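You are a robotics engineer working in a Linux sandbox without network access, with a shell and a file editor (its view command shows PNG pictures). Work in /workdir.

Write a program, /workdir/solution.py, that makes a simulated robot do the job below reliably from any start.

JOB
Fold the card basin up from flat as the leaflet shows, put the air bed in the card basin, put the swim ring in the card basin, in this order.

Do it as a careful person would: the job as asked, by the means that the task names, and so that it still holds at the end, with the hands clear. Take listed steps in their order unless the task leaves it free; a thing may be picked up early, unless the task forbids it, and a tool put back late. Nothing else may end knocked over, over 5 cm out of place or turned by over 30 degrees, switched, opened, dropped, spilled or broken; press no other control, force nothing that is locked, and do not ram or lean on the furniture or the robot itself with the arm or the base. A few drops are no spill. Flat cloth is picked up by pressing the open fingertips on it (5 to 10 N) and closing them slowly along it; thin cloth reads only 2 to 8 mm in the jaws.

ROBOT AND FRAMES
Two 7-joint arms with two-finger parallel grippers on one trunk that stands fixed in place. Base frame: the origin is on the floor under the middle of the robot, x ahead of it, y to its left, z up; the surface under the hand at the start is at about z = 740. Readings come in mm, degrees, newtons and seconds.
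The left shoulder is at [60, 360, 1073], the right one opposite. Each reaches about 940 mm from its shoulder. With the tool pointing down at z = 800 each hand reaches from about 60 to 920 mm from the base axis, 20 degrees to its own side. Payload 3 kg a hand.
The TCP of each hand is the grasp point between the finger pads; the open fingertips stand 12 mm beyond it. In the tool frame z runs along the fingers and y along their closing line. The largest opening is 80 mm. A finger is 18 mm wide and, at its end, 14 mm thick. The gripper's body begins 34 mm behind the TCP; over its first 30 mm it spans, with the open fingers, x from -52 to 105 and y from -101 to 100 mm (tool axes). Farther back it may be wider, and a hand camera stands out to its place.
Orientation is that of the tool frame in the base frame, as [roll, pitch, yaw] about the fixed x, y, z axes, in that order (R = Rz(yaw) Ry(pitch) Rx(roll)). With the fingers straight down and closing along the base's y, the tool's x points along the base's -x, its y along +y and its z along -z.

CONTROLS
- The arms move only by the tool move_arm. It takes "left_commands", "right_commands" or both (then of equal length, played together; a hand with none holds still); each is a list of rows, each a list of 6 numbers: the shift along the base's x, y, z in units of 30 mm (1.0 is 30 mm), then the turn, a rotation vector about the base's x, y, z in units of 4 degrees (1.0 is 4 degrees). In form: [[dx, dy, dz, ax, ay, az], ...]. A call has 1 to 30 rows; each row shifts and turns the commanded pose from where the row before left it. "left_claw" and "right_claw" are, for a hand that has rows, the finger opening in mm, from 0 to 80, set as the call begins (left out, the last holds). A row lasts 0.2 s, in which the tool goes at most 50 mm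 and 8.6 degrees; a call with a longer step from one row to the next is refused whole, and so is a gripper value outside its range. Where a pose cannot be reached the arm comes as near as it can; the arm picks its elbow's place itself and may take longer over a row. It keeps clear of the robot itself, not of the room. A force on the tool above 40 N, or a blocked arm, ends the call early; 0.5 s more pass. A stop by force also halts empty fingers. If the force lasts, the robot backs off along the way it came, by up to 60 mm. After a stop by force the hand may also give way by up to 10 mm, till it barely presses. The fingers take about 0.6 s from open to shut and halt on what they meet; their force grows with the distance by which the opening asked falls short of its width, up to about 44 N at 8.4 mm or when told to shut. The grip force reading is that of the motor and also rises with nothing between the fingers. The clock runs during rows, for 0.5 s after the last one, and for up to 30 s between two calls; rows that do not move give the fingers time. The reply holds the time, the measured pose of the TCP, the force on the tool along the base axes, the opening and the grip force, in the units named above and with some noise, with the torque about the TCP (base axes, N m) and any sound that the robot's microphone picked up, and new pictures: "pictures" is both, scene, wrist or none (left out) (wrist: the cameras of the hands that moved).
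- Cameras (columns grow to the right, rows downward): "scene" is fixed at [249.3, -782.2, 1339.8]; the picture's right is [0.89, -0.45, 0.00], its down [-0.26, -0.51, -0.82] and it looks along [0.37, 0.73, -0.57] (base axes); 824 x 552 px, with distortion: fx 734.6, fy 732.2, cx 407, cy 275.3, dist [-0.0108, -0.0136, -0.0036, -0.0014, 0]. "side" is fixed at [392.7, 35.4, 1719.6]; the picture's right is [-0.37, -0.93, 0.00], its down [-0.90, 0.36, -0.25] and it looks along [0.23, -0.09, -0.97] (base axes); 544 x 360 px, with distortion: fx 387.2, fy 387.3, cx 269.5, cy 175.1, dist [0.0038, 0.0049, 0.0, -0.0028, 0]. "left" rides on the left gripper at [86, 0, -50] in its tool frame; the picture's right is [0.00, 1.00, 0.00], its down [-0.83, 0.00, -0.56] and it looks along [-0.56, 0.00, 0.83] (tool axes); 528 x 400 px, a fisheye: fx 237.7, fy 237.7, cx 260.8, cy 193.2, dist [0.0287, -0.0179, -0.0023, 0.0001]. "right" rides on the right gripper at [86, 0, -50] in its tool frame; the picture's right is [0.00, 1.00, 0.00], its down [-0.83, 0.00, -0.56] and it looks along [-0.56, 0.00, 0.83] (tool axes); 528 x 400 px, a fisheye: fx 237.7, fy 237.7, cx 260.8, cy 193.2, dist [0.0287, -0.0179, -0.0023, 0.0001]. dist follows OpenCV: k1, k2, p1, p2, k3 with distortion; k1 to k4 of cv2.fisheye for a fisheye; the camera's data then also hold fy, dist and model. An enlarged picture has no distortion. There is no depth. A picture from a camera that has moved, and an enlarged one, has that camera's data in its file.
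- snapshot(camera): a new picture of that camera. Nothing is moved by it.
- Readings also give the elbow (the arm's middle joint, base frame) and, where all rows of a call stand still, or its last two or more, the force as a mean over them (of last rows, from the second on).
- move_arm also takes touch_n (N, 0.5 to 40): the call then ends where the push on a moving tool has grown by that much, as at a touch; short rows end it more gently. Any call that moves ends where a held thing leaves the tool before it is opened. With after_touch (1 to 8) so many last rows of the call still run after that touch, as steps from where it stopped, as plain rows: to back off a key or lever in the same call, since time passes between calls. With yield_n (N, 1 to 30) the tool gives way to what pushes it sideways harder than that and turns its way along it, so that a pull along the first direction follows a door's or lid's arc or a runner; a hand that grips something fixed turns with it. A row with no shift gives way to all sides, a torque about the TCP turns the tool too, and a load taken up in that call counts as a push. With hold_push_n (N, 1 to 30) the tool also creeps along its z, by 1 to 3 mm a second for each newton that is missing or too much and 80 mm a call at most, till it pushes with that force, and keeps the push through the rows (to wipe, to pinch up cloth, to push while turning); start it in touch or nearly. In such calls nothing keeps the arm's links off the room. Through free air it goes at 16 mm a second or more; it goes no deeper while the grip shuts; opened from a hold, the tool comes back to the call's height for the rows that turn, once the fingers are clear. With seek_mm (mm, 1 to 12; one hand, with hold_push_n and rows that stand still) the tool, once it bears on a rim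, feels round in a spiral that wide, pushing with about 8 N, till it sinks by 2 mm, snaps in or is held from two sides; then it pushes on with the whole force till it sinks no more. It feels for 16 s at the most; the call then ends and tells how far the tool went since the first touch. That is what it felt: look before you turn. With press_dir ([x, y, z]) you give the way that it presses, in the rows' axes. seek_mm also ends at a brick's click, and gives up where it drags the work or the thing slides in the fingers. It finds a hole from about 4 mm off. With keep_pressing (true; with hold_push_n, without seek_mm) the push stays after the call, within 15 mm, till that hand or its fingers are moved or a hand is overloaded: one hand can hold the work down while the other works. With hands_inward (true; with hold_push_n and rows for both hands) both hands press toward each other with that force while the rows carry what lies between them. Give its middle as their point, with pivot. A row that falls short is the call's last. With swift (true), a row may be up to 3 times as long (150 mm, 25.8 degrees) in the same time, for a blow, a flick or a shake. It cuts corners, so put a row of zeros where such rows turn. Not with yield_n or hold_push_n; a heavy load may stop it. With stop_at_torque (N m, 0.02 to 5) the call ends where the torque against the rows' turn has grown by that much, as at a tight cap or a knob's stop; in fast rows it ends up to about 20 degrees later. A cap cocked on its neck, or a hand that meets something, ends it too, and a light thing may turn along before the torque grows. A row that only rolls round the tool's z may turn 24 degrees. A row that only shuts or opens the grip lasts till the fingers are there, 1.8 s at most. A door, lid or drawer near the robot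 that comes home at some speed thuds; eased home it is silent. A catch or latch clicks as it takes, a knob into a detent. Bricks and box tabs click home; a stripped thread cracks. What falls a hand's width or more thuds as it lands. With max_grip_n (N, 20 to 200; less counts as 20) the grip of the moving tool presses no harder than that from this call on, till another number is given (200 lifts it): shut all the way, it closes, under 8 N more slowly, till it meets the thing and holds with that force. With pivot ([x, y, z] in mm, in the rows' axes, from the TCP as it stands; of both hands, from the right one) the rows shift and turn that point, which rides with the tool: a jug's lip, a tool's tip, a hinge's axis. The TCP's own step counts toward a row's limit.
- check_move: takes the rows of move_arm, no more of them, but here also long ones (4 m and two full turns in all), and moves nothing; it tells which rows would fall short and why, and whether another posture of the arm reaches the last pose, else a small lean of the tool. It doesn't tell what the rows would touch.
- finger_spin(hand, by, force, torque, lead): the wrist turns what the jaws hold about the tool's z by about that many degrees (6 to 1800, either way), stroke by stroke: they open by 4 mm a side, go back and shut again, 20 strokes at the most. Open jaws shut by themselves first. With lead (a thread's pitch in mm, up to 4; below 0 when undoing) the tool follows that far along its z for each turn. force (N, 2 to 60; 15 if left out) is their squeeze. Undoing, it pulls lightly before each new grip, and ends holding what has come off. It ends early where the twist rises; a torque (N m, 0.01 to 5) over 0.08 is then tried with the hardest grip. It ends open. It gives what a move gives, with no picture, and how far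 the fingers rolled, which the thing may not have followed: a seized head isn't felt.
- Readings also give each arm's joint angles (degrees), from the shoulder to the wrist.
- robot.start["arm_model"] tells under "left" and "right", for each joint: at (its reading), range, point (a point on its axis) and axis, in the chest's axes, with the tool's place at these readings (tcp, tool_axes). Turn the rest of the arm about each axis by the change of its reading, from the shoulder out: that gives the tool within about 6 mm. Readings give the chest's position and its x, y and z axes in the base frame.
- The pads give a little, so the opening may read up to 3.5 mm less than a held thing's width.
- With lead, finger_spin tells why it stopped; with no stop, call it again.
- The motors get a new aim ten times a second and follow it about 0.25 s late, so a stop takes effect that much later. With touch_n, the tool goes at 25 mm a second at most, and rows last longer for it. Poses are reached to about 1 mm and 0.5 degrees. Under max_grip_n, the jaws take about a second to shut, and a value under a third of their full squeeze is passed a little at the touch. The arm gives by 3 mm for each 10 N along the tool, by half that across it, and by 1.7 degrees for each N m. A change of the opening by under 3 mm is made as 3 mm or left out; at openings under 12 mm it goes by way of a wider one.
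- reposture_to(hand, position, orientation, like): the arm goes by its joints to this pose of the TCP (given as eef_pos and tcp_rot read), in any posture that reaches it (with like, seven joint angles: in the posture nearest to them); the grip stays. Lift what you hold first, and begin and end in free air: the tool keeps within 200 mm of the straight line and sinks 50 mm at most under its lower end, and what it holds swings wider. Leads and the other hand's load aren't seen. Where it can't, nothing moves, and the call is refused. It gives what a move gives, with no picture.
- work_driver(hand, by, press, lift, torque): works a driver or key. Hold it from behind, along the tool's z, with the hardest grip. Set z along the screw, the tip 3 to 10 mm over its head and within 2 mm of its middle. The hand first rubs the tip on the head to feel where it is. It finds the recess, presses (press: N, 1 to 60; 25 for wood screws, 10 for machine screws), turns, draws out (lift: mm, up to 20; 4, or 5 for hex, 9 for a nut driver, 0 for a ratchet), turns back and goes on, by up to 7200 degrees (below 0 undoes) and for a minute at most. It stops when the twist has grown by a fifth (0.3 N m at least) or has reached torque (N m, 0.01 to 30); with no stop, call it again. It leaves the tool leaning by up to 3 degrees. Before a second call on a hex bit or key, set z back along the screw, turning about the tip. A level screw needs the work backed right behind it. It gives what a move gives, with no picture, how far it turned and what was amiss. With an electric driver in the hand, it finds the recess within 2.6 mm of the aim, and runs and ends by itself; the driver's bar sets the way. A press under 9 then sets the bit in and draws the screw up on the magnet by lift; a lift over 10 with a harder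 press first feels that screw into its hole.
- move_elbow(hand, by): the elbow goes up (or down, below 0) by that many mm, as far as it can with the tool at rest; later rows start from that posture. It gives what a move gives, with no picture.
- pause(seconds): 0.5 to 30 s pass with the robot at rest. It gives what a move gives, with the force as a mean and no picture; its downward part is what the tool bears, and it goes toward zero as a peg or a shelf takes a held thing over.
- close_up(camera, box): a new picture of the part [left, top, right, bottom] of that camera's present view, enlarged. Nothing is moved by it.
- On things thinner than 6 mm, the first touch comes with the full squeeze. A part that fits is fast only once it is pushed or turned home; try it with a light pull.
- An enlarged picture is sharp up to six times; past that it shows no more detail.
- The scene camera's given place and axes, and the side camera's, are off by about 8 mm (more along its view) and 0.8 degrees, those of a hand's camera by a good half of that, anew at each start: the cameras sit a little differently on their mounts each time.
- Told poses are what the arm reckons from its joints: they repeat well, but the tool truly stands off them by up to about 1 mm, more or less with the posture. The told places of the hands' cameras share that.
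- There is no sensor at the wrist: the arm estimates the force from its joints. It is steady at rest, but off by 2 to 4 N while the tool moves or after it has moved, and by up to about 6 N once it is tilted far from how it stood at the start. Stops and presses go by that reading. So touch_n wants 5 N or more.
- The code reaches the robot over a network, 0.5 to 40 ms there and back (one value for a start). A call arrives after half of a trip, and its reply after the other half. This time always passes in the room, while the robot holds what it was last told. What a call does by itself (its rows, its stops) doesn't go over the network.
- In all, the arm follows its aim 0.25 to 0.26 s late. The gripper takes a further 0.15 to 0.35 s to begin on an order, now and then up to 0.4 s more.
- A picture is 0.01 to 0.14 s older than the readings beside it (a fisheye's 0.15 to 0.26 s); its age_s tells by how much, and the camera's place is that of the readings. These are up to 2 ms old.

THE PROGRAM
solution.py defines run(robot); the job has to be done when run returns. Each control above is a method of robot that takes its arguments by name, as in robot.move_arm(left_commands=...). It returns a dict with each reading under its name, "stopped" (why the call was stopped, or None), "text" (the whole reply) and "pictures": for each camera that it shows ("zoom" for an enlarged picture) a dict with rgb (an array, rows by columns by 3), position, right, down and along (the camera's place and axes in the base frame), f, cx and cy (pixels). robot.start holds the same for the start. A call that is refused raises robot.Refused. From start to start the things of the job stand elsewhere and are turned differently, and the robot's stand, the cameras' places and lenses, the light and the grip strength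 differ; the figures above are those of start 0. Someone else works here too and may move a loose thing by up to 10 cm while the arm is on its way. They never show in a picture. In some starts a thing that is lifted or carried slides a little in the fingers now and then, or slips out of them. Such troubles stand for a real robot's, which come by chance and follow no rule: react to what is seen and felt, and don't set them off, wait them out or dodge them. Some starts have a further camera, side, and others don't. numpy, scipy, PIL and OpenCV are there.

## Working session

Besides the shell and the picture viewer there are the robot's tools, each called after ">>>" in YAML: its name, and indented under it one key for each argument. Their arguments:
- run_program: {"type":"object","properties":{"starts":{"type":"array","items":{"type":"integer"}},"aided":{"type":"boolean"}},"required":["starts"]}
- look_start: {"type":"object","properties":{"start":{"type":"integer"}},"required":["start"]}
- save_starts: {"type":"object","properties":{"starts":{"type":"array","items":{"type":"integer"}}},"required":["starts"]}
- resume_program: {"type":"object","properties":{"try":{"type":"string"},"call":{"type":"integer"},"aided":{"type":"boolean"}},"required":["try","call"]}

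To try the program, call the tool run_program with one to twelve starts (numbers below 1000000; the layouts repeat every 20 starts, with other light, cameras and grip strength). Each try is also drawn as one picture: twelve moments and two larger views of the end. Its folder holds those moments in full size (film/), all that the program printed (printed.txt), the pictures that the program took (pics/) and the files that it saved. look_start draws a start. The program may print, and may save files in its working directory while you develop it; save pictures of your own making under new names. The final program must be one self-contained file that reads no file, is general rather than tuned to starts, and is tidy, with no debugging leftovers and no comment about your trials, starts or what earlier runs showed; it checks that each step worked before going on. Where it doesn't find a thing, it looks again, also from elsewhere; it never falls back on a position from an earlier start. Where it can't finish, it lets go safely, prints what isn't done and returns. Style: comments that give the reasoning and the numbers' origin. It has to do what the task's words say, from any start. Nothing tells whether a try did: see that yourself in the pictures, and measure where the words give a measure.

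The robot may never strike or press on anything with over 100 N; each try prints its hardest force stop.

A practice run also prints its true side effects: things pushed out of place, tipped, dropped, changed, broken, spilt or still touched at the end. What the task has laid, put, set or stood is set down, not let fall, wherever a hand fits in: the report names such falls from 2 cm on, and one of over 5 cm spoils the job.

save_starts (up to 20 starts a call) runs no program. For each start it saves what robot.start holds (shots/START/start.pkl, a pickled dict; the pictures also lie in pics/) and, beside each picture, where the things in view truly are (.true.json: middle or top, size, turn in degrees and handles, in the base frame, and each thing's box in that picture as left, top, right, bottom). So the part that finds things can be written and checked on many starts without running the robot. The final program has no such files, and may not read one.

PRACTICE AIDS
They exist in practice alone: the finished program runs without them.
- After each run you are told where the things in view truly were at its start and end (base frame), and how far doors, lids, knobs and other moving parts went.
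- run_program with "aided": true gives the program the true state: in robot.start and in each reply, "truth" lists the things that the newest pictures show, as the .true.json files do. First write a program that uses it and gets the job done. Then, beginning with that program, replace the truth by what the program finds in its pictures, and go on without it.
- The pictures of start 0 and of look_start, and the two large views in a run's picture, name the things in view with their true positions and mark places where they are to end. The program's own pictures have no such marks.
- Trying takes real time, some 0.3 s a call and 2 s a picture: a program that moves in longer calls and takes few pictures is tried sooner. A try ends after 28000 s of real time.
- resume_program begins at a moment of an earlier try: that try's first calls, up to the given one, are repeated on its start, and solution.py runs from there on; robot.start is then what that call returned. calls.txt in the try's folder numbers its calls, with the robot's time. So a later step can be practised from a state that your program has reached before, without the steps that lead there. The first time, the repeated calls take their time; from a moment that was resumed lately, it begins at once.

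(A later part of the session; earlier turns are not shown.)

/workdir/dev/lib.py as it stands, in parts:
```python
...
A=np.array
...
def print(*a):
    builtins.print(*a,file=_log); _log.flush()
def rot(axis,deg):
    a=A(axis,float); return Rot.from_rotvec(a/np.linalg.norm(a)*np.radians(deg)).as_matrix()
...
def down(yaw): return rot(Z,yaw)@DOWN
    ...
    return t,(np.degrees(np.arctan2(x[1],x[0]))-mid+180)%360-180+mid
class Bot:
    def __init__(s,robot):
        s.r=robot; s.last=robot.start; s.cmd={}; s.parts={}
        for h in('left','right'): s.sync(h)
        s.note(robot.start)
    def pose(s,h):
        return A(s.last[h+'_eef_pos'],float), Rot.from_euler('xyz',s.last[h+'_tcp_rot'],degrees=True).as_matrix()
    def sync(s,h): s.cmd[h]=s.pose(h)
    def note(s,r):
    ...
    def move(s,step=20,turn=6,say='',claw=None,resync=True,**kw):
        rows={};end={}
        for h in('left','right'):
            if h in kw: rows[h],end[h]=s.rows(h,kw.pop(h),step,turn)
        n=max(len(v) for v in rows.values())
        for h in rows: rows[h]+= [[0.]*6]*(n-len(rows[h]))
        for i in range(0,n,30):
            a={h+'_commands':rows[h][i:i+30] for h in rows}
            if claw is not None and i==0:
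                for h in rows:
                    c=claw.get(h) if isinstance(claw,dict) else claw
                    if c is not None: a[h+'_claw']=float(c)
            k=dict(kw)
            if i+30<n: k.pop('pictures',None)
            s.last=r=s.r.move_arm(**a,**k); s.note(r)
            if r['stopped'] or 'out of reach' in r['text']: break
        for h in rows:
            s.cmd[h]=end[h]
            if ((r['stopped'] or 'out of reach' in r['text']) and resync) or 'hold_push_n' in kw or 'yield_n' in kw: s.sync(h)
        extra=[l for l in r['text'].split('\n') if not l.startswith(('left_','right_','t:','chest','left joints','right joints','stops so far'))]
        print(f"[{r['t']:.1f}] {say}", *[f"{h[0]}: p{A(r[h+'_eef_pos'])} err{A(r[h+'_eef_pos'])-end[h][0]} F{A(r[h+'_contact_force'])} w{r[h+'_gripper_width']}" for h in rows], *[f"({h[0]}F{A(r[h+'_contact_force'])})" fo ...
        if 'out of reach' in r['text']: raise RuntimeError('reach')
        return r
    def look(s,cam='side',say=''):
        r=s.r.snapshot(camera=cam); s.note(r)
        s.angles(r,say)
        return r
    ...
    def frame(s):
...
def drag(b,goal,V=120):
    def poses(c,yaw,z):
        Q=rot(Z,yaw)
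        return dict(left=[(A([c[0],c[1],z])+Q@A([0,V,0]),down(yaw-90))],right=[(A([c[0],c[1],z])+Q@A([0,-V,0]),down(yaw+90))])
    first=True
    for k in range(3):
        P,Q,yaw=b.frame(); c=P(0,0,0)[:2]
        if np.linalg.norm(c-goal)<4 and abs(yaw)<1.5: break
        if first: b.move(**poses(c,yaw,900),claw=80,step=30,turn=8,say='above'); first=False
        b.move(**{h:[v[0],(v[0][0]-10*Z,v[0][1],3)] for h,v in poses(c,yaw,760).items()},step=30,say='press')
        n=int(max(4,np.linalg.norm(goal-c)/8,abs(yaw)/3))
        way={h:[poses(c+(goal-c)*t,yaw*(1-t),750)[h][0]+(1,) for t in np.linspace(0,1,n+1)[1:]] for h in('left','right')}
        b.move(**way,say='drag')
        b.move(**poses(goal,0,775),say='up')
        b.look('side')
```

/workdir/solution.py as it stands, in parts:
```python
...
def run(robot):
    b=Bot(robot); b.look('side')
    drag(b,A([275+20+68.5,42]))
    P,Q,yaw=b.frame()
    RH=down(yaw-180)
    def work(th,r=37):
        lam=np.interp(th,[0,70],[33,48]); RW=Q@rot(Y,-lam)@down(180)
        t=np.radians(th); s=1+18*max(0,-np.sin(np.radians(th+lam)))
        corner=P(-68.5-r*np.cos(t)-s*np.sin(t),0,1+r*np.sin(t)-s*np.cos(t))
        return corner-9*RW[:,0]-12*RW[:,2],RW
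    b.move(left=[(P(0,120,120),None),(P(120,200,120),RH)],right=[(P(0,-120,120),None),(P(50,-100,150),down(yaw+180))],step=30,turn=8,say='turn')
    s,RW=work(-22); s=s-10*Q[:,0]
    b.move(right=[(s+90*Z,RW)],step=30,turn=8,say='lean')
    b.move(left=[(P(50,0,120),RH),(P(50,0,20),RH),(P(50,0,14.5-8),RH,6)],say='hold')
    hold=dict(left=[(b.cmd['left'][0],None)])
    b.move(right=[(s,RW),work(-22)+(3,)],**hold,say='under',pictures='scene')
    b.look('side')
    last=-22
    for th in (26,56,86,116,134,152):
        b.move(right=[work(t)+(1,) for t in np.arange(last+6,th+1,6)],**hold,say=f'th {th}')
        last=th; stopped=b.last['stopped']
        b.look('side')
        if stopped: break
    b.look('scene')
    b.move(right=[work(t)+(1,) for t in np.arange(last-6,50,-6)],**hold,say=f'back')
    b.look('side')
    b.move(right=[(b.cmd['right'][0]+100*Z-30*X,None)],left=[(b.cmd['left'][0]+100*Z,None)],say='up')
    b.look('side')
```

```bash
cd /workdir; python3 - <<'E'
s=open('solution.py').read()
s=s.replace("s,RW=work(-22); s=s-10*Q[:,0]","RW=work(-22)[1]; s=P(-115,0,0)+16*RW[:,2]-4*RW[:,0]-9*RW[:,0]-12*RW[:,2]")
s=s.replace("(s+90*Z,RW)],step=30","(s+90*Z-30*X,RW),(s-35*RW[:,2],RW)],step=30")
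s=s.replace("work(-22)+(3,)","work(-16)+(3,)").replace("last=-22","last=-16")
open('solution.py','w').write(s)
E
```

```text
(no output)
```

>>> run_program:
  starts: [11]
  aided: true

```text
start 11: the program crashed; ended at 31 s after 20 calls; force stops 0; side effects: card pool is still touched; card pool front is still touched; picture: runs/018_start11/film.png
truly, at the start (base frame, mm): card basin middle [484.0, 42.0, 741.0], turned -94.0 degrees; air bed middle [462.0, -224.0, 749.0], turned -39.0 degrees; card basin top [488.0, 42.0, 742.0], turned -94.0 degrees; swim ring middle [461.0, 389.0, 749.0], turned -113.0 degrees; card basin right back ear middle [566.0, -92.0, 741.0], turned to 0.0 degrees (shut 90.0, open 0.0); card basin leaflet middle [730.0, 42.0, 873.0], turned -107.0 degrees; card basin right inner wall middle [473.0, -133.0, 741.0], turned to 0.0 degrees (shut 90.0, open 0.0); card basin right wall top middle [474.0, -108.0, 741.0], turned to 0.0 degrees (shut 90.0, open 0.0); card basin right outer wall middle [476.0, -82.0, 741.0], turned to 0.0 degrees (shut 90.0, open 0.0); card basin left inner wall middle [496.0, 218.0, 741.0], turned to 0.0 degrees (shut 90.0, open 0.0); card basin left wall top middle [494.0, 192.0, 741.0], turned to 0.0 degrees (shut 90.0, open 0.0); card basin back wall middle [576.0, 36.0, 741.0], turned to -0.0 degrees (shut 90.0, open 0.0); card basin left outer wall middle [493.0, 167.0, 741.0], turned to 0.0 degrees (shut 90.0, open 0.0); card basin left back ear middle [583.0, 165.0, 741.0], turned to 0.0 degrees (shut 90.0, open 0.0); card basin left front ear middle [403.0, 177.0, 741.0], turned to 0.0 degrees (shut 90.0, open 0.0); card basin right front ear middle [385.0, -80.0, 741.0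], turned to 0.0 degrees (shut 90.0, open 0.0)
truly, at the end (base frame, mm): card basin middle [368.0, 42.0, 742.0], turned -90.0 degrees; air bed middle [462.0, -224.0, 749.0], turned -39.0 degrees; card basin top [372.0, 42.0, 743.0], turned -90.0 degrees; swim ring middle [461.0, 389.0, 749.0], turned -113.0 degrees; card basin front wall middle [285.0, 43.0, 761.0], turned to 51.4 degrees (shut 90.0, open 0.0); card basin back wall middle [460.0, 42.0, 741.0], turned to 1.4 degrees (shut 90.0, open 0.0); card basin left front ear middle [287.0, 171.0, 760.0], turned to 0.0 degrees (shut 90.0, open 0.0); card basin right front ear middle [286.0, -86.0, 760.0], turned to 0.0 degrees (shut 90.0, open 0.0); card basin right outer wall middle [368.0, -82.0, 742.0], turned to 0.0 degrees (shut 90.0, open 0.0); card basin left outer wall middle [369.0, 167.0, 742.0], turned to 0.0 degrees (shut 90.0, open 0.0); card basin right back ear middle [458.0, -87.0, 741.0], turned to 0.0 degrees (shut 90.0, open 0.0); card basin left back ear middle [459.0, 170.0, 741.0], turned to 0.0 degrees (shut 90.0, open 0.0); card basin right wall top middle [368.0, -108.0, 742.0], turned to 0.1 degrees (shut 90.0, open 0.0); card basin left wall top middle [369.0, 192.0, 742.0], turned to 0.1 degrees (shut 90.0, open 0.0); card basin right inner wall middle [367.0, -134.0, 742.0], turned to -0.0 degrees (shut 90.0, open 0.0); card basin left inner wall middle [369.0, 218.0, 742.0], turned to -0.0 degrees (shut 90.0, open 0.0)
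truly, parts that move: card basin right back ear turns from 90 (shut) to 0 (open) degrees: 0 at the start, 0 to 0 on the way, 0 at the end; card basin right inner wall turns from 90 (shut) to 0 (open) degrees: 0 at the start, 0 to 0 on the way, -0 at the end; card basin right wall top turns from 90 (shut) to 0 (open) degrees: 0 at the start, 0 to 0.1 on the way, 0.1 at the end; card basin right outer wall turns from 90 (shut) to 0 (open) degrees: 0 at the start, 0 to 0 on the way, 0 at the end; card basin left inner wall turns from 90 (shut) to 0 (open) degrees: 0 at the start, 0 to 0 on the way, -0 at the end; card basin left wall top turns from 90 (shut) to 0 (open) degrees: 0 at the start, 0 to 0.1 on the way, 0.1 at the end; card basin back wall turns from 90 (shut) to 0 (open) degrees: -0 at the start, -0 to 1.5 on the way, 1.4 at the end; card basin left outer wall turns from 90 (shut) to 0 (open) degrees: 0 at the start, 0 to 0 on the way, 0 at the end
Traceback (most recent call last):
  File "solution.py", line 22, in run
    b.move(right=[work(t)+(1,) for t in np.arange(last+6,th+1,6)],**hold,say=f'th {th}')
    ~~~~~~^^^^^^^^^^^^^^^^^^^^^^^^^^^^^^^^^^^^^^^^^^^^^^^^^^^^^^^^^^^^^^^^^^^^^^^^^^^^^^
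  File "/workdir/dev/lib.py", line 63, in move
    if 'out of reach' in r['text']: raise RuntimeError('reach')
                                    ^^^^^^^^^^^^^^^^^^^^^^^^^^^
RuntimeError: reach
```

```bash
cd /workdir; ./pl 260 | tail -n +12
```

```text
[19.8] lean r: p[224.2  43.7 759.2] err[-0.  -0.   0.3] F[-0.9  1.3 -0.2] w80.1 (lF[ 0.7 -0.2  0.4]) 
[24.7] hold l: p[416.1  42.1 754.1] err[-0.9 -0.7  7.6] F[-4.5  2.6 17.1] w80.1 (rF[-0.5  1.7 -0.2]) 
[26.6] under l: p[416.8  41.7 754.2] err[-0.2 -1.1  7.7] F[-2.6  2.3 16.2] w79.9 r: p[247.1  42.9 734.8] err[-2.  -0.7 -0.2] F[-4.9  1.8 -2. ] w80.1 
      [368.0, 42.0, 741.0] yaw -90.0 tilt 0 fw=3
[28.6] th 26 l: p[417.1  41.6 754.6] err[ 0.1 -1.2  8.1] F[-2.   2.9 18. ] w79.9 r: p[249.9  43.  759.8] err[-0.4 -0.6 -0.3] F[-3.  -0.1 -2.9] w80.1 
      [368.0, 42.0, 743.0] yaw -90.0 tilt 1 bw=2 fw=25
[30.2] th 56 l: p[417.2  41.6 754.4] err[ 0.2 -1.2  7.9] F[-1.5  2.1 16.7] w79.9 r: p[261.2  43.4 773.3] err[-0.9 -0.1  0.1] F[-3.5  0.8 -3. ] w80.1 
      [368.0, 42.0, 742.0] yaw -90.0 tilt 1 bw=1 fw=50
[31.0] th 86 l: p[417.3  41.5 754.3] err[ 0.3 -1.3  7.8] F[-1.5  2.  16.4] w79.9 r: p[261.2  43.4 773.4] err[-18.8  -0.   -5.8] F[-3.4  0.8 -3. ] w80.1 right hand out of reach, approached as far as the arm can: row 1 (row 1: the arm would meet the other arm; s
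```

```bash
cd /workdir; cat > dev/steps.py <<'E'
from lib import *
class Crease:
    """origin O, outward e, hand yaw"""
    def __init__(s,O,e,yaw): s.O,s.e,s.yaw=O,e,yaw
    def d(s,th): t=np.radians(th); return np.cos(t)*s.e+np.sin(t)*Z
    def n(s,th): return s.d(th+90)
    def R(s,th): return rot(np.cross(s.e,Z),th-90)@down(s.yaw)
    def grip(s,th,r=34): return s.O+r*s.d(th),s.R(th)
    def pad(s,E,th,w,depth,over=0): return E+(w/2+over)*s.n(th)-(depth-12)*s.d(th),s.R(th)
def stay(b,h): return {h:[(b.cmd[h][0],None)]}
def hold(b,h,p,R,deep=9,claw=60):
    b.move(**{h:[(p+70*Z,R),(p+18*Z,R)]},claw=claw,step=25,turn=8,say='to hold')
    b.move(**{h:[(p+(12.5-deep)*Z,R,6)]},say='hold')
def long_wall(b,dwell=0,turn_to=None):
    P,Q,yaw=b.frame()
    C=Crease(P(-68.5,-80,1),-Q[:,0],yaw+90); T=68
    E=lambda th: C.O+46.5*C.d(th)-C.n(th)
    s=C.pad(E(0),T,60,16,-4)
    b.move(right=[(b.cmd['right'][0]*[1,1,0]+[0,0,830],None),(s[0]+45*C.d(T),s[1])],claw=60,step=25,turn=8,say='pre')
    hold(b,'left',P(0,55,2),down(yaw-90))
    H=stay(b,'left')
    b.move(right=[s,C.pad(E(0),T,60,16,0)+(2,)],**H,say='under')
    b.move(right=[C.pad(E(t),T,60,16+t/10,1)+(1,) for t in range(4,45,4)],**H,say='lift')
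    b.look()
    b.move(right=[C.pad(E(t),T,60-(t-44)*1.5,21,1)+(1,) for t in range(50,69,6)],**H,claw={'right':24},say='narrow')
    b.look()
    b.move(right=[C.grip(T)+(3,),C.grip(T)+(3,)],**H,claw={'right':0},say='grip')
    b.look()
    b.move(left=[(P(0,55,70),None),(P(60,330,200),None)],step=25,say='free')
    b.move(right=[C.grip(t)+(1,) for t in range(T+6,123,6)],say='fold')
    b.look()
    for k in range(dwell): b.r.pause(seconds=30)
    b.move(right=[C.grip(t)+(1,) for t in range(114,89,-6)],say='upright')
    if turn_to is not None:
        c0=P(0,0,0); c1=A([turn_to[0],turn_to[1],740.]); way=[]
        for t in np.linspace(0,1,31)[1:]:
            a=yaw+(-180-yaw)*t; Qa=rot(Z,a)
            C=Crease(c0+(c1-c0)*t+Qa@A([-68.5,-80,1]),-Qa[:,0],a+90); way.append(C.grip(90)+(1,))
        b.move(right=way,say='turn'); b.look()
    for th in (80,70):
        b.move(right=[C.grip(th),C.grip(th)+(3,)],say=f'relax {th}'); print(b.last['right_torque']); 
    b.move(right=[C.grip(70)+(3,)],claw=30,say='open')
    b.move(right=[C.grip(70,110)],say='out'); b.look()
E
cat > solution.py <<'E'
import sys; sys.path.insert(0,'/workdir/dev')
from steps import *
def run(robot):
    b=Bot(robot); b.look('side')
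    g=A([275+20+68.5,42])
    drag(b,g)
    long_wall(b,0,g)
    b.move(right=[(A([400,-100,900.]),down(90))],step=25,turn=8)
    b.look()
    long_wall(b,2)
    b.look('scene')
E
```

```text
(no output)
```

>>> run_program:
  starts: [11]
  aided: true

```text
start 11: the program ran to its end; ended at 143 s after 55 calls; force stops 2, the hardest at 40 N; side effects: none; picture: runs/019_start11/film.png
truly, at the start (base frame, mm): card basin middle [484.0, 42.0, 741.0], turned -94.0 degrees; air bed middle [462.0, -224.0, 749.0], turned -39.0 degrees; card basin top [488.0, 42.0, 742.0], turned -94.0 degrees; swim ring middle [461.0, 389.0, 749.0], turned -113.0 degrees; card basin right back ear middle [566.0, -92.0, 741.0], turned to 0.0 degrees (shut 90.0, open 0.0); card basin leaflet middle [730.0, 42.0, 873.0], turned -107.0 degrees; card basin right inner wall middle [473.0, -133.0, 741.0], turned to 0.0 degrees (shut 90.0, open 0.0); card basin right wall top middle [474.0, -108.0, 741.0], turned to 0.0 degrees (shut 90.0, open 0.0); card basin right outer wall middle [476.0, -82.0, 741.0], turned to 0.0 degrees (shut 90.0, open 0.0); card basin left inner wall middle [496.0, 218.0, 741.0], turned to 0.0 degrees (shut 90.0, open 0.0); card basin left wall top middle [494.0, 192.0, 741.0], turned to 0.0 degrees (shut 90.0, open 0.0); card basin back wall middle [576.0, 36.0, 741.0], turned to -0.0 degrees (shut 90.0, open 0.0); card basin left outer wall middle [493.0, 167.0, 741.0], turned to 0.0 degrees (shut 90.0, open 0.0); card basin left back ear middle [583.0, 165.0, 741.0], turned to 0.0 degrees (shut 90.0, open 0.0); card basin left front ear middle [403.0, 177.0, 741.0], turned to 0.0 degrees (shut 90.0, open 0.0); card basin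 right front ear middle [385.0, -80.0, 741.0], turned to 0.0 degrees (shut 90.0, open 0.0)
truly, at the end (base frame, mm): card basin middle [376.0, 41.0, 741.0], turned -89.0 degrees; air bed middle [462.0, -224.0, 749.0], turned -39.0 degrees; card basin top [380.0, 41.0, 742.0], turned -89.0 degrees; swim ring middle [461.0, 389.0, 749.0], turned -113.0 degrees; card basin right front ear middle [304.0, -90.0, 762.0], turned to 0.0 degrees (shut 90.0, open 0.0); card basin front wall middle [300.0, 39.0, 763.0], turned to 70.1 degrees (shut 90.0, open 0.0); card basin right outer wall middle [379.0, -83.0, 741.0], turned to 0.1 degrees (shut 90.0, open 0.0); card basin right wall top middle [380.0, -109.0, 741.0], turned to 0.1 degrees (shut 90.0, open 0.0); card basin right inner wall middle [381.0, -135.0, 741.0], turned to -0.0 degrees (shut 90.0, open 0.0); card basin left front ear middle [297.0, 168.0, 762.0], turned to 0.0 degrees (shut 90.0, open 0.0); card basin right back ear middle [470.0, -85.0, 741.0], turned to 0.1 degrees (shut 90.0, open 0.0); card basin back wall middle [468.0, 43.0, 741.0], turned to 0.2 degrees (shut 90.0, open 0.0); card basin left outer wall middle [373.0, 165.0, 741.0], turned to 0.3 degrees (shut 90.0, open 0.0); card basin left inner wall middle [372.0, 217.0, 741.0], turned to -0.0 degrees (shut 90.0, open 0.0); card basin left wall top middle [372.0, 191.0, 741.0], turned to 0.2 degrees (shut 90.0, open 0.0); card basin left back ear middle [464.0, 172.0, 741.0], turned to 0.7 degrees (shut 90.0, open 0.0)
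truly, parts that move: card basin right back ear turns from 90 (shut) to 0 (open) degrees: 0 at the start, 0 to 0.1 on the way, 0.1 at the end; card basin right inner wall turns from 90 (shut) to 0 (open) degrees: 0 at the start, 0 to 0 on the way, -0 at the end; card basin right wall top turns from 90 (shut) to 0 (open) degrees: 0 at the start, 0 to 0.1 on the way, 0.1 at the end; card basin right outer wall turns from 90 (shut) to 0 (open) degrees: 0 at the start, 0 to 0.2 on the way, 0.1 at the end; card basin left inner wall turns from 90 (shut) to 0 (open) degrees: 0 at the start, 0 to 0 on the way, -0 at the end; card basin left wall top turns from 90 (shut) to 0 (open) degrees: 0 at the start, 0 to 0.3 on the way, 0.2 at the end; card basin back wall turns from 90 (shut) to 0 (open) degrees: -0 at the start, -0 to 0.2 on the way, 0.2 at the end; card basin left outer wall turns from 90 (shut) to 0 (open) degrees: 0 at the start, 0 to 0.3 on the way, 0.3 at the end
```

```bash
cd /workdir; ./pl 200 | tail -n +10
```

```text
      [366.0, 42.0, 741.0] yaw -91.0 tilt 0
[15.6] pre r: p[258.1 -35.9 788.7] err[-0.6  0.6  0.9] F[-0.7  0.  -0.4] w60.1 (lF[ 0.3 -0.3  0.7]) 
[17.4] to hold l: p[366.5  97.4 760.6] err[-0.3  0.4  0.6] F[0.6 0.3 0.4] w60.1 (rF[-0.9  0.5 -1.2]) 
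[18.7] hold l: p[366.2  97.4 754.4] err[-0.6  0.4  8.9] F[ 0.1 -1.4  0.7] w60.1 (rF[-0.5  0.6 -1.2]) stopped in row 4 (left hand): the force on the tool passed its limit at 40 N (the readings are from
[20.2] under l: p[366.2  97.6 754.5] err[0.  0.2 0.1] F[ 0.4 -0.6 -0.6] w60.1 r: p[279.1 -36.5 748.3] err[-0.1  0.3  0.8] F[-0.5  1.  -0.3] w60.1 
[22.9] lift l: p[366.2  97.5 754.5] err[0.  0.1 0.1] F[ 0.1 -1.  -0.2] w60.1 r: p[294.1 -37.1 776.5] err[-0.1 -0.1  0.1] F[-2.2 -0.1 -1. ] w60.1 
      [375.0, 44.0, 741.0] yaw -88.0 tilt 0 fw=1
[24.3] narrow l: p[366.2  97.6 754.5] err[0.  0.2 0.1] F[ 0.1 -0.9 -0.3] w60.1 r: p[293.3 -36.2 780.6] err[-0.2  0.8  0.3] F[-1.1 -0.5 -1.7] w24.0 
      [375.0, 44.0, 741.0] yaw -88.0 tilt 0 fw=1
[26.1] grip l: p[366.2  97.6 754.5] err[0.  0.2 0.1] F[ 0.1 -0.9 -0.3] w60.1 r: p[283.8 -36.5 773.3] err[0.1 0.4 0.8] F[ 0.   0.6 -0.9] w0.0 
      [375.0, 44.0, 741.0] yaw -88.0 tilt 0 fw=1
[29.9] free l: p[430.4 371.7 940.3] err[-0.1  0.6  0.3] F[ 0.  -0.9  0. ] w60.1 (rF[ 0.2  1.  -1. ]) 
[32.2] fold r: p[314.4 -37.  771.4] err[-0.   0.3  1.6] F[ 1.  -0.1 -0.5] w0.0 (lF[-0.4 -0.9 -0.8]) 
      [375.0, 44.0, 741.0] yaw -88.0 tilt 0 fw=1
[34.0] upright r: p[296.6 -36.6 775.4] err[0.2 0.5 0.4] F[-0.3 -0.4  1.5] w0.0 (lF[-0.4 -0.9 -0.2]) 
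[40.6] turn r: p[432.5 123.4 776.4] err[0.5 1.4 1.4] F[ 0.3 -0.3  0.3] w0.0 (lF[ 0.3 -0.1  0.8]) 
      [375.0, 44.0, 741.0] yaw -88.0 tilt 0 fw=1
[42.2] relax 80 r: p[438.1 122.7 775.4] err[0.2 0.7 0.9] F[ 1.  -1.4 -0.1] w0.0 (lF[1.  0.1 0.5]) 
[-0.09, 0.05, -0.07]
[43.7] relax 70 r: p[443.9 122.  773.8] err[ 0.3 -0.   0.9] F[ 0.5 -0.9  0.2] w0.0 (lF[ 1.1 -1.   0.7]) 
[-0.05, 0.0, -0.15]
[45.2] open r: p[443.9 122.  773.8] err[ 0.3 -0.   0.9] F[ 0.5 -0.9  0.2] w29.9 (lF[ 1.1 -1.   0.7]) 
[46.6] out r: p[469.8 122.6 844.8] err[0.2 0.6 0.4] F[1.4 0.1 0. ] w29.9 (lF[ 0.5  0.  -0.3]) 
      [375.0, 44.0, 741.0] yaw -88.0 tilt 0 fw=1
[51.8]  r: p[ 400.9 -100.4  899.8] err[ 0.9 -0.4 -0.2] F[-1.1 -0.3 -0.1] w29.9 (lF[0.1 0.  0.3]) 
      [375.0, 44.0, 741.0] yaw -88.0 tilt 0 fw=1
[54.1] pre r: p[273.1 -40.2 788.4] err[ 1.7 -0.8  0.6] F[ 1.4 -0.4 -0.7] w60.1 (lF[ 0.7 -0.6 -0.8]) 
[57.9] to hold l: p[372.9 100.1 760.3] err[-0.3  1.1  0.3] F[ 0.6 -0.6  0.3] w60.1 (rF[-0.1  0.3 -0.1]) 
[59.6] hold l: p[373.8  99.8 754.3] err[0.6 0.8 8.8] F[-5.2  4.6 22.9] w59.8 (rF[-0.1  0.  -0.2]) 
[61.2] under l: p[373.9  99.6 754.3] err[0.7 0.6 8.8] F[-4.8  4.2 22.7] w59.8 r: p[292.6 -39.1 748.1] err[ 0.7 -0.4  0.6] F[-2.2  0.  -1.7] w60.3 
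[63.9] lift l: p[374.9  99.6 754.3] err[1.7 0.6 8.8] F[-0.2  3.6 21.4] w59.8 r: p[306.3 -39.5 778. ] err[-0.6 -1.3  1.6] F[-7.6 -2.8  1.4] w60.7 
      [377.0, 43.0, 741.0] yaw -88.0 tilt 0 fw=42
[65.3] narrow l: p[375.   99.6 754.3] err[1.8 0.6 8.8] F[-0.2  3.4 21.3] w59.8 r: p[307.4 -38.7 780.4] err[ 1.2 -0.4  0.1] F[-3.4  0.1 -2.3] w24.2 
      [377.0, 43.0, 741.0] yaw -88.0 tilt 0 fw=68
[66.4] grip l: p[375.2  99.2 755.2] err[2.  0.2 9.7] F[0.4 0.3 0.7] w60.1 r: p[300.6 -39.4 776.7] err[ 4.2 -0.8  4.2] F[-1.1 -0.5  0.8] w1.8 stopped in row 3 (left hand): the force on the tool passed 
      [380.0, 43.0, 741.0] yaw -87.0 tilt 0 fw=68 lbe=1
[70.4] free l: p[424.  376.4 939.5] err[-0.3  0.6 -0.5] F[ 0.2 -1.6 -0.2] w60.1 (rF[-1.2 -0.5  0.7]) 
[72.7] fold r: p[328.8 -37.2 773.3] err[1.7 0.4 3.5] F[-0.5 -0.4  7.6] w1.8 (lF[-0.3 -0.1 -0.2]) 
      [374.0, 42.0, 741.0] yaw -88.0 tilt 0 fw=122 lbe=1
[135.6] upright r: p[310.1 -38.  779.2] err[1.  0.2 4.2] F[-0.7 -1.5 10.8] w1.8 (lF[ 1.  -1.  -0.6]) 
[137.1] relax 80 r: p[304.2 -38.4 778.7] err[ 1.  -0.   4.2] F[-0.6 -4.7 14.3] w1.8 (lF[ 0.2 -0.4 -0.5]) 
[-0.01, -0.18, 0.09]
[138.6] relax 70 r: p[296.7 -38.7 777. ] err[-0.8 -0.2  4.1] F[-1.4 -2.7 14. ] w1.8 (lF[ 0.3 -0.6 -0.2]) 
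[-0.32, -0.29, 0.01]
[141.1] open r: p[296.6 -38.6 777.3] err[-0.9 -0.1  4.4] F[-0.5  0.8 -0.7] w29.7 (lF[ 0.7 -0.8  0.1]) 
[142.4] out r: p[271.  -39.6 844.2] err[-0.5 -0.2 -0.2] F[ 0.7  1.  -1.5] w29.7 (lF[ 0.6 -0.2  0.1]) 
      [376.0, 41.0, 741.0] yaw -89.0 tilt 0 fw=70 lbe=1
      [376.0, 41.0, 741.0] yaw -89.0 tilt 0 fw=70 lbe=1
```

```bash
cd /workdir; python3 - <<'E'
s=open('dev/steps.py').read()
s=s.replace("deep=9,claw=60","deep=7.5,claw=60")
s=s.replace("[(p+(12.5-deep)*Z,R,6)]","[(p+12*Z,R,3),(p+(12.5-deep)*Z,R,9)]")
a=s.index("    b.look()\n    b.move(right=[C.pad(E(t),T,60-"); c=s.index("    b.move(left=[(P(0,55,70)")
s=s[:a]+'''    b.move(right=[C.grip(T)+(5,)],**H,claw={'right':24},say='narrow')
    b.move(right=[C.grip(T)+(4,)],**H,claw={'right':0},say='grip')
    b.look()
'''+s[c:]
a=s.index("    for th in (80,70)")
s=s[:a]+'''    b.move(right=[C.grip(rel),C.grip(rel)+(3,)],say=f'relax'); print(b.last['right_torque']); 
    b.move(right=[C.grip(rel)+(3,)],claw=50,say='open')
    b.move(right=[C.grip(rel,110)],say='out'); b.look()
'''
s=s.replace("dwell=0,turn_to=None","dwell=0,turn_to=None,rel=80")
open('dev/steps.py','w').write(s)
s=open('solution.py').read()
s=s.replace("long_wall(b,2)","long_wall(b,2,None,90)")
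open('solution.py','w').write(s)
E
```

```text
(no output)
```

>>> run_program:
  starts: [11]
  aided: true

```text
start 11: the program ran to its end; ended at 141 s after 53 calls; force stops 8, the hardest at 83 N; side effects: none; picture: runs/020_start11/film.png
truly, at the start (base frame, mm): card basin middle [484.0, 42.0, 741.0], turned -94.0 degrees; air bed middle [462.0, -224.0, 749.0], turned -39.0 degrees; card basin top [488.0, 42.0, 742.0], turned -94.0 degrees; swim ring middle [461.0, 389.0, 749.0], turned -113.0 degrees; card basin right back ear middle [566.0, -92.0, 741.0], turned to 0.0 degrees (shut 90.0, open 0.0); card basin leaflet middle [730.0, 42.0, 873.0], turned -107.0 degrees; card basin right inner wall middle [473.0, -133.0, 741.0], turned to 0.0 degrees (shut 90.0, open 0.0); card basin right wall top middle [474.0, -108.0, 741.0], turned to 0.0 degrees (shut 90.0, open 0.0); card basin right outer wall middle [476.0, -82.0, 741.0], turned to 0.0 degrees (shut 90.0, open 0.0); card basin left inner wall middle [496.0, 218.0, 741.0], turned to 0.0 degrees (shut 90.0, open 0.0); card basin left wall top middle [494.0, 192.0, 741.0], turned to 0.0 degrees (shut 90.0, open 0.0); card basin back wall middle [576.0, 36.0, 741.0], turned to -0.0 degrees (shut 90.0, open 0.0); card basin left outer wall middle [493.0, 167.0, 741.0], turned to 0.0 degrees (shut 90.0, open 0.0); card basin left back ear middle [583.0, 165.0, 741.0], turned to 0.0 degrees (shut 90.0, open 0.0); card basin left front ear middle [403.0, 177.0, 741.0], turned to 0.0 degrees (shut 90.0, open 0.0); card basin right front ear middle [385.0, -80.0, 741.0], turned to 0.0 degrees (shut 90.0, open 0.0)
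truly, at the end (base frame, mm): card basin middle [427.0, 22.0, 741.0], turned -91.0 degrees; air bed middle [462.0, -224.0, 749.0], turned -39.0 degrees; card basin top [431.0, 22.0, 742.0], turned -91.0 degrees; swim ring middle [461.0, 389.0, 749.0], turned -113.0 degrees; card basin right front ear middle [347.0, -105.0, 761.0], turned to -0.0 degrees (shut 90.0, open 0.0); card basin front wall middle [349.0, 23.0, 762.0], turned to 64.7 degrees (shut 90.0, open 0.0); card basin right outer wall middle [425.0, -102.0, 741.0], turned to 0.3 degrees (shut 90.0, open 0.0); card basin right wall top middle [424.0, -128.0, 741.0], turned to 0.0 degrees (shut 90.0, open 0.0); card basin right inner wall middle [424.0, -154.0, 741.0], turned to -0.1 degrees (shut 90.0, open 0.0); card basin right back ear middle [515.0, -108.0, 742.0], turned to 0.8 degrees (shut 90.0, open 0.0); card basin back wall middle [519.0, 20.0, 741.0], turned to 1.1 degrees (shut 90.0, open 0.0); card basin left front ear middle [352.0, 152.0, 761.0], turned to 0.1 degrees (shut 90.0, open 0.0); card basin left outer wall middle [430.0, 146.0, 741.0], turned to 0.1 degrees (shut 90.0, open 0.0); card basin left wall top middle [430.0, 172.0, 741.0], turned to 0.1 degrees (shut 90.0, open 0.0); card basin left inner wall middle [430.0, 198.0, 741.0], turned to -0.0 degrees (shut 90.0, open 0.0); card basin left back ear middle [520.0, 149.0, 742.0], turned to 0.6 degrees (shut 90.0, open 0.0)
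truly, parts that move: card basin right back ear turns from 90 (shut) to 0 (open) degrees: 0 at the start, 0 to 1.3 on the way, 0.8 at the end; card basin right inner wall turns from 90 (shut) to 0 (open) degrees: 0 at the start, -0.1 to 0 on the way, -0.1 at the end; card basin right wall top turns from 90 (shut) to 0 (open) degrees: 0 at the start, 0 to 0.2 on the way, 0 at the end; card basin right outer wall turns from 90 (shut) to 0 (open) degrees: 0 at the start, 0 to 1.4 on the way, 0.3 at the end; card basin left inner wall turns from 90 (shut) to 0 (open) degrees: 0 at the start, 0 to 0 on the way, -0 at the end; card basin left wall top turns from 90 (shut) to 0 (open) degrees: 0 at the start, 0 to 0.2 on the way, 0.1 at the end; card basin back wall turns from 90 (shut) to 0 (open) degrees: -0 at the start, -0 to 1.2 on the way, 1.1 at the end; card basin left outer wall turns from 90 (shut) to 0 (open) degrees: 0 at the start, 0 to 1.3 on the way, 0.1 at the end
```

```bash
cd /workdir; ./pl 200 | tail -n +10
```

```text
      [368.0, 42.0, 741.0] yaw -90.0 tilt 0
[14.7] press l: p[367.8 162.6 754.4] err[-0.2  0.6  4.4] F[-2.6  0.7 11.1] w79.9 r: p[367.9 -77.8 754.2] err[0.5 0.2 4.2] F[-2.6 -2.3 11.9] w79.6 
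[16.0] drag l: p[366.2 162.3 754.3] err[2.7 0.3 4.3] F[ 3.5  3.4 12. ] w79.9 r: p[365.9 -77.5 754.3] err[2.4 0.5 4.3] F[ 4.5 -3.7 10.2] w79.9 
[17.0] up l: p[363.  162.8 775.2] err[-0.5  0.8  0.2] F[-0.1  0.2 -0.7] w80.1 r: p[363.4 -77.7 775.4] err[-0.1  0.3  0.4] F[-1.  -0.1  0.5] w80.1 
      [365.0, 42.0, 741.0] yaw -90.0 tilt 0
[19.2] pre r: p[258.2 -36.9 788.4] err[-0.   0.8  0.6] F[-2.   0.2 -0.9] w60.1 (lF[ 0.8  0.  -1. ]) 
[20.9] to hold l: p[364.8  97.  761. ] err[-0.  0.  1.] F[-0.4  0.5  0.1] w60.1 (rF[-1.6  0.3 -1.9]) 
[23.9] hold l: p[364.4  97.3 754.3] err[-0.4  0.3  7.3] F[-3.2  5.1 21.5] w59.8 (rF[-1.5  0.2 -1.7]) 
[25.4] under l: p[364.4  97.3 754.3] err[-0.4  0.3  7.3] F[-3.   4.8 20.9] w59.8 r: p[278.6 -37.1 748. ] err[-0.2  0.7  0.5] F[-1.4  0.6 -1.1] w60.1 
[28.1] lift l: p[365.7  97.  754.2] err[0.9 0.  7.2] F[ 0.2  3.8 20.1] w59.8 r: p[291.  -37.7 776.8] err[-2.7  0.1  0.4] F[-6.   0.7 -0.9] w60.7 
[29.0] narrow l: p[366.8  96.9 755.6] err[ 2.  -0.1  8.6] F[ 1.5 -0.9  3. ] w59.8 r: p[291.1 -37.7 776.3] err[7.9 0.1 3.8] F[-3.  -0.5 -1.6] w24.0 stopped in row 2 (left hand): the force on the tool p
[29.9] grip l: p[366.9  96.3 754.8] err[ 2.1 -0.7  7.8] F[ 1.3 -1.7  1.9] w59.8 r: p[291.3 -35.7 778.6] err[8.1 2.1 6.1] F[-1.6  3.6  5.3] w4.4 stopped in row 2 (left hand): the force on the tool pass
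      [386.0, 41.0, 741.0] yaw -86.0 tilt 0 fw=47 lbe=1
[33.7] free l: p[425.4 371.7 940. ] err[-0.1 -0.2  0. ] F[-0.9 -1.6 -0.2] w60.1 (rF[-1.8  1.3  7.1]) 
[35.9] fold r: p[310.  -39.8 769.7] err[-4.  -1.9 -0.1] F[ 0.5 -0.5  0.5] w0.0 (lF[ 0.7 -1.2 -0.3]) stopped in row 8 (right hand): the held thing left the tool; the commanded pose is now the measured 
      [423.0, 28.0, 743.0] yaw -91.0 tilt 2 fw=18 lbe=1 rbe=1 row=1
[37.5] upright r: p[296.1 -38.4 775.1] err[ 0.1 -0.6  0.1] F[ 0.7 -1.3  0. ] w0.0 (lF[ 1.1 -1.3 -0.3]) 
[44.0] turn r: p[431.9 121.7 774.7] err[-0.1 -0.3 -0.3] F[-0.5  0.3  0.9] w0.0 (lF[ 0.6 -1.1  0.2]) 
      [422.0, 28.0, 741.0] yaw -91.0 tilt 0 fw=18 lbe=1 rbe=1 row=1
[45.6] relax r: p[437.5 121.8 774.8] err[-0.4 -0.2  0.3] F[0.4 0.  0.2] w0.0 (lF[ 0.6 -0.6  0. ]) 
[-0.21, 0.01, -0.07]
[47.3] open r: p[437.5 121.8 774.7] err[-0.4 -0.2  0.2] F[0.8 0.2 0.8] w50.2 (lF[ 0.6 -0.7  0.1]) 
[48.7] out r: p[451.  121.6 849.2] err[-0.1 -0.4 -0.1] F[-0.2 -0.8 -0.1] w50.2 (lF[ 0.7 -0.6 -0.1]) 
      [422.0, 28.0, 741.0] yaw -91.0 tilt 0 fw=18 lbe=1 rbe=1 row=1
[53.9]  r: p[ 401.4 -101.5  899.5] err[ 1.4 -1.5 -0.5] F[-0.3 -0.3 -0.3] w50.2 (lF[ 1.   0.4 -0.5]) 
      [422.0, 28.0, 741.0] yaw -91.0 tilt 0 fw=18 lbe=1 rbe=1 row=1
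[56.2] pre r: p[314.7 -51.1 787.9] err[ 0.3 -1.   0.1] F[ 0.  -0.9 -0.7] w60.1 (lF[ 0.  -0.6 -0.5]) 
[60.0] to hold l: p[423.2  83.2 760.3] err[-0.3  0.5  0.3] F[ 0.3 -0.2  0.7] w60.1 (rF[ 0.8 -1.3 -0.2]) 
[62.9] hold l: p[423.   83.4 754.2] err[-0.5  0.7  7.2] F[-4.3  3.5 19.6] w60.1 (rF[ 0.6 -1.3 -0.3]) 
[64.0] under l: p[423.1  83.5 754.6] err[-0.4  0.8  7.6] F[ 1.4 -0.8 -0.6] w60.1 r: p[323.1 -52.  768.3] err[-11.9  -1.5  20.8] F[0.1 0.3 0.7] w60.1 stopped in row 3 (right hand): the force on the too
[65.2] lift l: p[423.9  83.7 754.2] err[0.4 1.  7.2] F[-0.2  1.8  5.8] w59.8 r: p[326.2 -50.7 766.6] err[-23.7   0.1  -9.8] F[-4.2 -0.2 -2.7] w60.5 stopped in row 2 (right hand): the force on the tool
[66.2] narrow l: p[424.5  83.  755.1] err[1.  0.3 8.1] F[ 0.7 -0.6  0.6] w60.1 r: p[330.4 -48.7 767.6] err[-9.   1.9 -4.9] F[-1.7  0.1 -0.4] w24.2 stopped in row 3 (left hand): the force on the tool p
[67.6] grip l: p[425.   82.7 754.6] err[1.5 0.  7.6] F[-0.8  4.  21.3] w60.1 r: p[336.8 -48.8 777.5] err[-2.6  1.8  5. ] F[-8.4  2.4 14.2] w4.8 
      [432.0, 29.0, 741.0] yaw -87.0 tilt 0 fw=48 lbe=1 rbe=1
[71.4] free l: p[489.7 357.9 939.6] err[ 0.4  1.6 -0.4] F[ 0.5 -1.2 -0.5] w60.1 (rF[-2.7  1.8 12. ]) 
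[73.5] fold r: p[367.9 -49.6 787.6] err[-2.3  1.6 17.8] F[1.2 1.  1.6] w1.1 (lF[ 1.9  0.4 -0.4]) stopped in row 9 (right hand): the force on the tool passed its limit at 40 N (the readings are from af
      [420.0, 22.0, 741.0] yaw -91.0 tilt 0 bw=1 fw=110 lbe=1 rbe=1
[136.2] upright r: p[361.3 -48.8 789.8] err[ 9.1  2.1 14.8] F[-0.9  0.6  3.8] w1.1 (lF[ 0.4 -1.3  0.1]) stopped in row 5 (right hand): the force on the tool passed its limit at 40 N (the readings are 
[137.7] relax r: p[355.9 -49.2 789.9] err[ 3.7  1.7 14.9] F[-0.9  0.  -1. ] w1.1 (lF[-0.6  0.7 -0.3]) stopped in row 5 (right hand): the force on the tool passed its limit at 42 N (the readings are fr
[0.18, -0.11, -0.13]
[139.5] open r: p[352.6 -50.8 774.9] err[ 0.4  0.1 -0.1] F[-1.   0.1  0.7] w49.7 (lF[-0.4  0.3 -0.1]) 
[140.8] out r: p[352.4 -51.2 851.3] err[ 0.2 -0.3  0.3] F[-0.2  0.2 -0.7] w49.7 (lF[-0.3  0.5 -0.3]) 
      [427.0, 22.0, 741.0] yaw -91.0 tilt 0 bw=1 fw=65 lbe=1 rbe=1
      [427.0, 22.0, 741.0] yaw -91.0 tilt 0 bw=1 fw=65 lbe=1 rbe=1
```

```bash
cd /workdir; python3 - <<'E'
s=open('dev/lib.py').read()
s=s.replace("        if 'out of reach' in r['text']: raise RuntimeError('reach')\n","        if 'out of reach' in r['text'] or (r['stopped'] and 'touch_n' not in kw): raise Abort()\n")
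s=s.replace("class Bot:","class Abort(Exception): pass\nclass Bot:")
s=s.replace("""f"{h[0]}: p{A(r[h+'_eef_pos'])} err{A(r[h+'_eef_pos'])-end[h][0]} F{A(r[h+'_contact_force'])} w{r[h+'_gripper_width']}" for h in rows], *[f"({h[0]}F{A(r[h+'_contact_force'])})" for h in ('left','right') if h not in rows], '|'.join(extra)[:300])""",
 """f"{h[0]}: p{I(r[h+'_eef_pos'])} e{I(A(r[h+'_eef_pos'])-end[h][0])} F{I(r[h+'_contact_force'])} w{r[h+'_gripper_width']:.0f}" for h in rows], '|'.join(extra)[:200]) if say or extra else 0""")
s=s.replace("def rot(axis","def I(v): return '('+','.join(f'{x:.0f}'.replace('-0','0') for x in v)+')'\ndef rot(axis")
s=s.replace("say='above'","").replace(",say='press'","").replace(",say='drag'","").replace(",say='up'","").replace(",); first","); first")
open('dev/lib.py','w').write(s)
s=open('dev/steps.py').read()
a=s.index("def hold")
s=s[:a]+'''def hold(b,h,p,R,deep=5.5,claw=60):
    tcp=p-12*R[:,2]+Z*(.5+9*abs(R[2,0]))
    b.move(**{h:[(tcp+70*Z,R),(tcp+5*Z,R)]},claw=claw,step=25,turn=8)
    b.move(**{h:[(tcp,R,3),(tcp-deep*Z,R,7)]},say='hold')
def long_wall(b,dwell=0,turn_to=None,rel=80):
    P,Q,yaw=b.frame(); V=-55
    C=Crease(P(-68.5,V,1),-Q[:,0],yaw+90); T=68
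    E=lambda th: C.O+46.5*C.d(th)-C.n(th)
    s=C.pad(E(0),T,60,16,-4)
    b.move(right=[(b.cmd['right'][0]*[1,1,0]+[0,0,830],None),(s[0]+45*C.d(T),s[1])],claw=60,step=25,turn=8)
    hold(b,'left',P(0,40,2),rot(Q[:,0],-12)@down(yaw-90))
    H=stay(b,'left')
    b.move(right=[s,C.pad(E(0),T,60,16,0)+(2,)],**H,say='under')
    b.move(right=[C.pad(E(t),T,60,16+min(t,40)/10,1)+(1,) for t in range(4,69,4)],**H,say='lift')
    b.look()
    b.move(right=[C.pad(E(t),T,60,20,1)+(1,) for t in range(62,31,-6)]+[C.grip(T)+(2,)],**H,say='back')
    b.move(left=[(b.cmd['left'][0]+60*Z,None),(P(60,330,200),down(-90))],step=25)
    b.look()
    b.move(right=[C.grip(T)+(5,)],claw=0,say='grip')
    b.look()
    b.move(right=[C.grip(T)+(3,)],claw=8)
    b.move(right=[C.grip(T)+(4,)],claw=0,say='grip')
    b.look()
    b.move(right=[C.grip(t)+(1,) for t in range(T+6,123,6)],say='fold')
    b.look()
    for k in range(dwell): b.r.pause(seconds=30)
    b.move(right=[C.grip(t)+(1,) for t in range(114,89,-6)],say='upright')
    if turn_to is not None:
        c0=P(0,0,0); c1=A([turn_to[0],turn_to[1],740.]); way=[]
        for t in np.linspace(0,1,31)[1:]:
            a=yaw+(-180-yaw)*t; Qa=rot(Z,a)
            C=Crease(c0+(c1-c0)*t+Qa@A([-68.5,V,1]),-Qa[:,0],a+90); way.append(C.grip(90)+(1,))
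        b.move(right=way,say='turn'); b.look()
    b.move(right=[C.grip(rel),C.grip(rel)+(3,)],say=f'relax'); print(b.last['right_torque']); 
    b.move(right=[C.grip(rel)+(3,)],claw=50)
    b.move(right=[C.grip(rel,110)]); b.look()
'''
open('dev/steps.py','w').write(s)
s=open('solution.py').read()
s=s.replace("def run(robot):\n    b=Bot(robot); b.look('side')","def run(robot):\n    b=Bot(robot)\n    try: go(b)\n    except Abort: b.look('scene','ABORT')\ndef go(b):\n    b.look('side')")
open('solution.py','w').write(s)
E
```

```text
(no output)
```

>>> run_program:
  starts: [11]
  aided: true

```text
start 11: the program ran to its end; ended at 39 s after 26 calls; force stops 0; side effects: none; picture: runs/021_start11/film.png
truly, at the start (base frame, mm): card basin middle [484.0, 42.0, 741.0], turned -94.0 degrees; air bed middle [462.0, -224.0, 749.0], turned -39.0 degrees; card basin top [488.0, 42.0, 742.0], turned -94.0 degrees; swim ring middle [461.0, 389.0, 749.0], turned -113.0 degrees; card basin right back ear middle [566.0, -92.0, 741.0], turned to 0.0 degrees (shut 90.0, open 0.0); card basin leaflet middle [730.0, 42.0, 873.0], turned -107.0 degrees; card basin right inner wall middle [473.0, -133.0, 741.0], turned to 0.0 degrees (shut 90.0, open 0.0); card basin right wall top middle [474.0, -108.0, 741.0], turned to 0.0 degrees (shut 90.0, open 0.0); card basin right outer wall middle [476.0, -82.0, 741.0], turned to 0.0 degrees (shut 90.0, open 0.0); card basin left inner wall middle [496.0, 218.0, 741.0], turned to 0.0 degrees (shut 90.0, open 0.0); card basin left wall top middle [494.0, 192.0, 741.0], turned to 0.0 degrees (shut 90.0, open 0.0); card basin back wall middle [576.0, 36.0, 741.0], turned to -0.0 degrees (shut 90.0,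 open 0.0); card basin left outer wall middle [493.0, 167.0, 741.0], turned to 0.0 degrees (shut 90.0, open 0.0); card basin left back ear middle [583.0, 165.0, 741.0], turned to 0.0 degrees (shut 90.0, open 0.0); card basin left front ear middle [403.0, 177.0, 741.0], turned to 0.0 degrees (shut 90.0, open 0.0); card basin right front ear middle [385.0, -80.0, 741.0], turned to 0.0 degrees (shut 90.0, open 0.0)
truly, at the end (base frame, mm): card basin middle [421.0, 45.0, 741.0], turned -88.0 degrees; air bed middle [462.0, -224.0, 749.0], turned -39.0 degrees; card basin top [425.0, 45.0, 742.0], turned -88.0 degrees; swim ring middle [461.0, 389.0, 749.0], turned -113.0 degrees; card basin front wall middle [331.0, 41.0, 751.0], turned to 23.8 degrees (shut 90.0, open 0.0); card basin right front ear middle [338.0, -88.0, 750.0], turned to 0.0 degrees (shut 90.0, open 0.0); card basin right outer wall middle [426.0, -80.0, 741.0], turned to 0.3 degrees (shut 90.0, open 0.0); card basin right wall top middle [428.0, -106.0, 741.0], turned to 0.1 degrees (shut 90.0, open 0.0); card basin right inner wall middle [429.0, -131.0, 741.0], turned to -0.0 degrees (shut 90.0, open 0.0); card basin left front ear middle [327.0, 169.0, 750.0], turned to 0.0 degrees (shut 90.0, open 0.0); card basin left outer wall middle [416.0, 169.0, 741.0], turned to -0.0 degrees (shut 90.0, open 0.0); card basin back wall middle [513.0, 48.0, 741.0], turned to -0.0 degrees (shut 90.0, open 0.0); card basin right back ear middle [517.0, -80.0, 741.0], turned to 0.3 degrees (shut 90.0, open 0.0); card basin left wall top middle [415.0, 195.0, 741.0], turned to 0.2 degrees (shut 90.0, open 0.0); card basin left inner wall middle [414.0, 220.0, 741.0], turned to -0.0 degrees (shut 90.0, open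 0.0); card basin left back ear middle [506.0, 177.0, 741.0], turned to 0.0 degrees (shut 90.0, open 0.0)
truly, parts that move: card basin right back ear turns from 90 (shut) to 0 (open) degrees: 0 at the start, 0 to 0.4 on the way, 0.3 at the end; card basin right inner wall turns from 90 (shut) to 0 (open) degrees: 0 at the start, 0 to 0 on the way, -0 at the end; card basin right wall top turns from 90 (shut) to 0 (open) degrees: 0 at the start, 0 to 0.2 on the way, 0.1 at the end; card basin right outer wall turns from 90 (shut) to 0 (open) degrees: 0 at the start, 0 to 0.5 on the way, 0.3 at the end; card basin left inner wall turns from 90 (shut) to 0 (open) degrees: 0 at the start, 0 to 0 on the way, -0 at the end; card basin left wall top turns from 90 (shut) to 0 (open) degrees: 0 at the start, 0 to 0.3 on the way, 0.2 at the end; card basin back wall turns from 90 (shut) to 0 (open) degrees: -0 at the start, -0 to -0 on the way, -0 at the end; card basin left outer wall turns from 90 (shut) to 0 (open) degrees: 0 at the start, 0 to 0 on the way, -0 at the end
```

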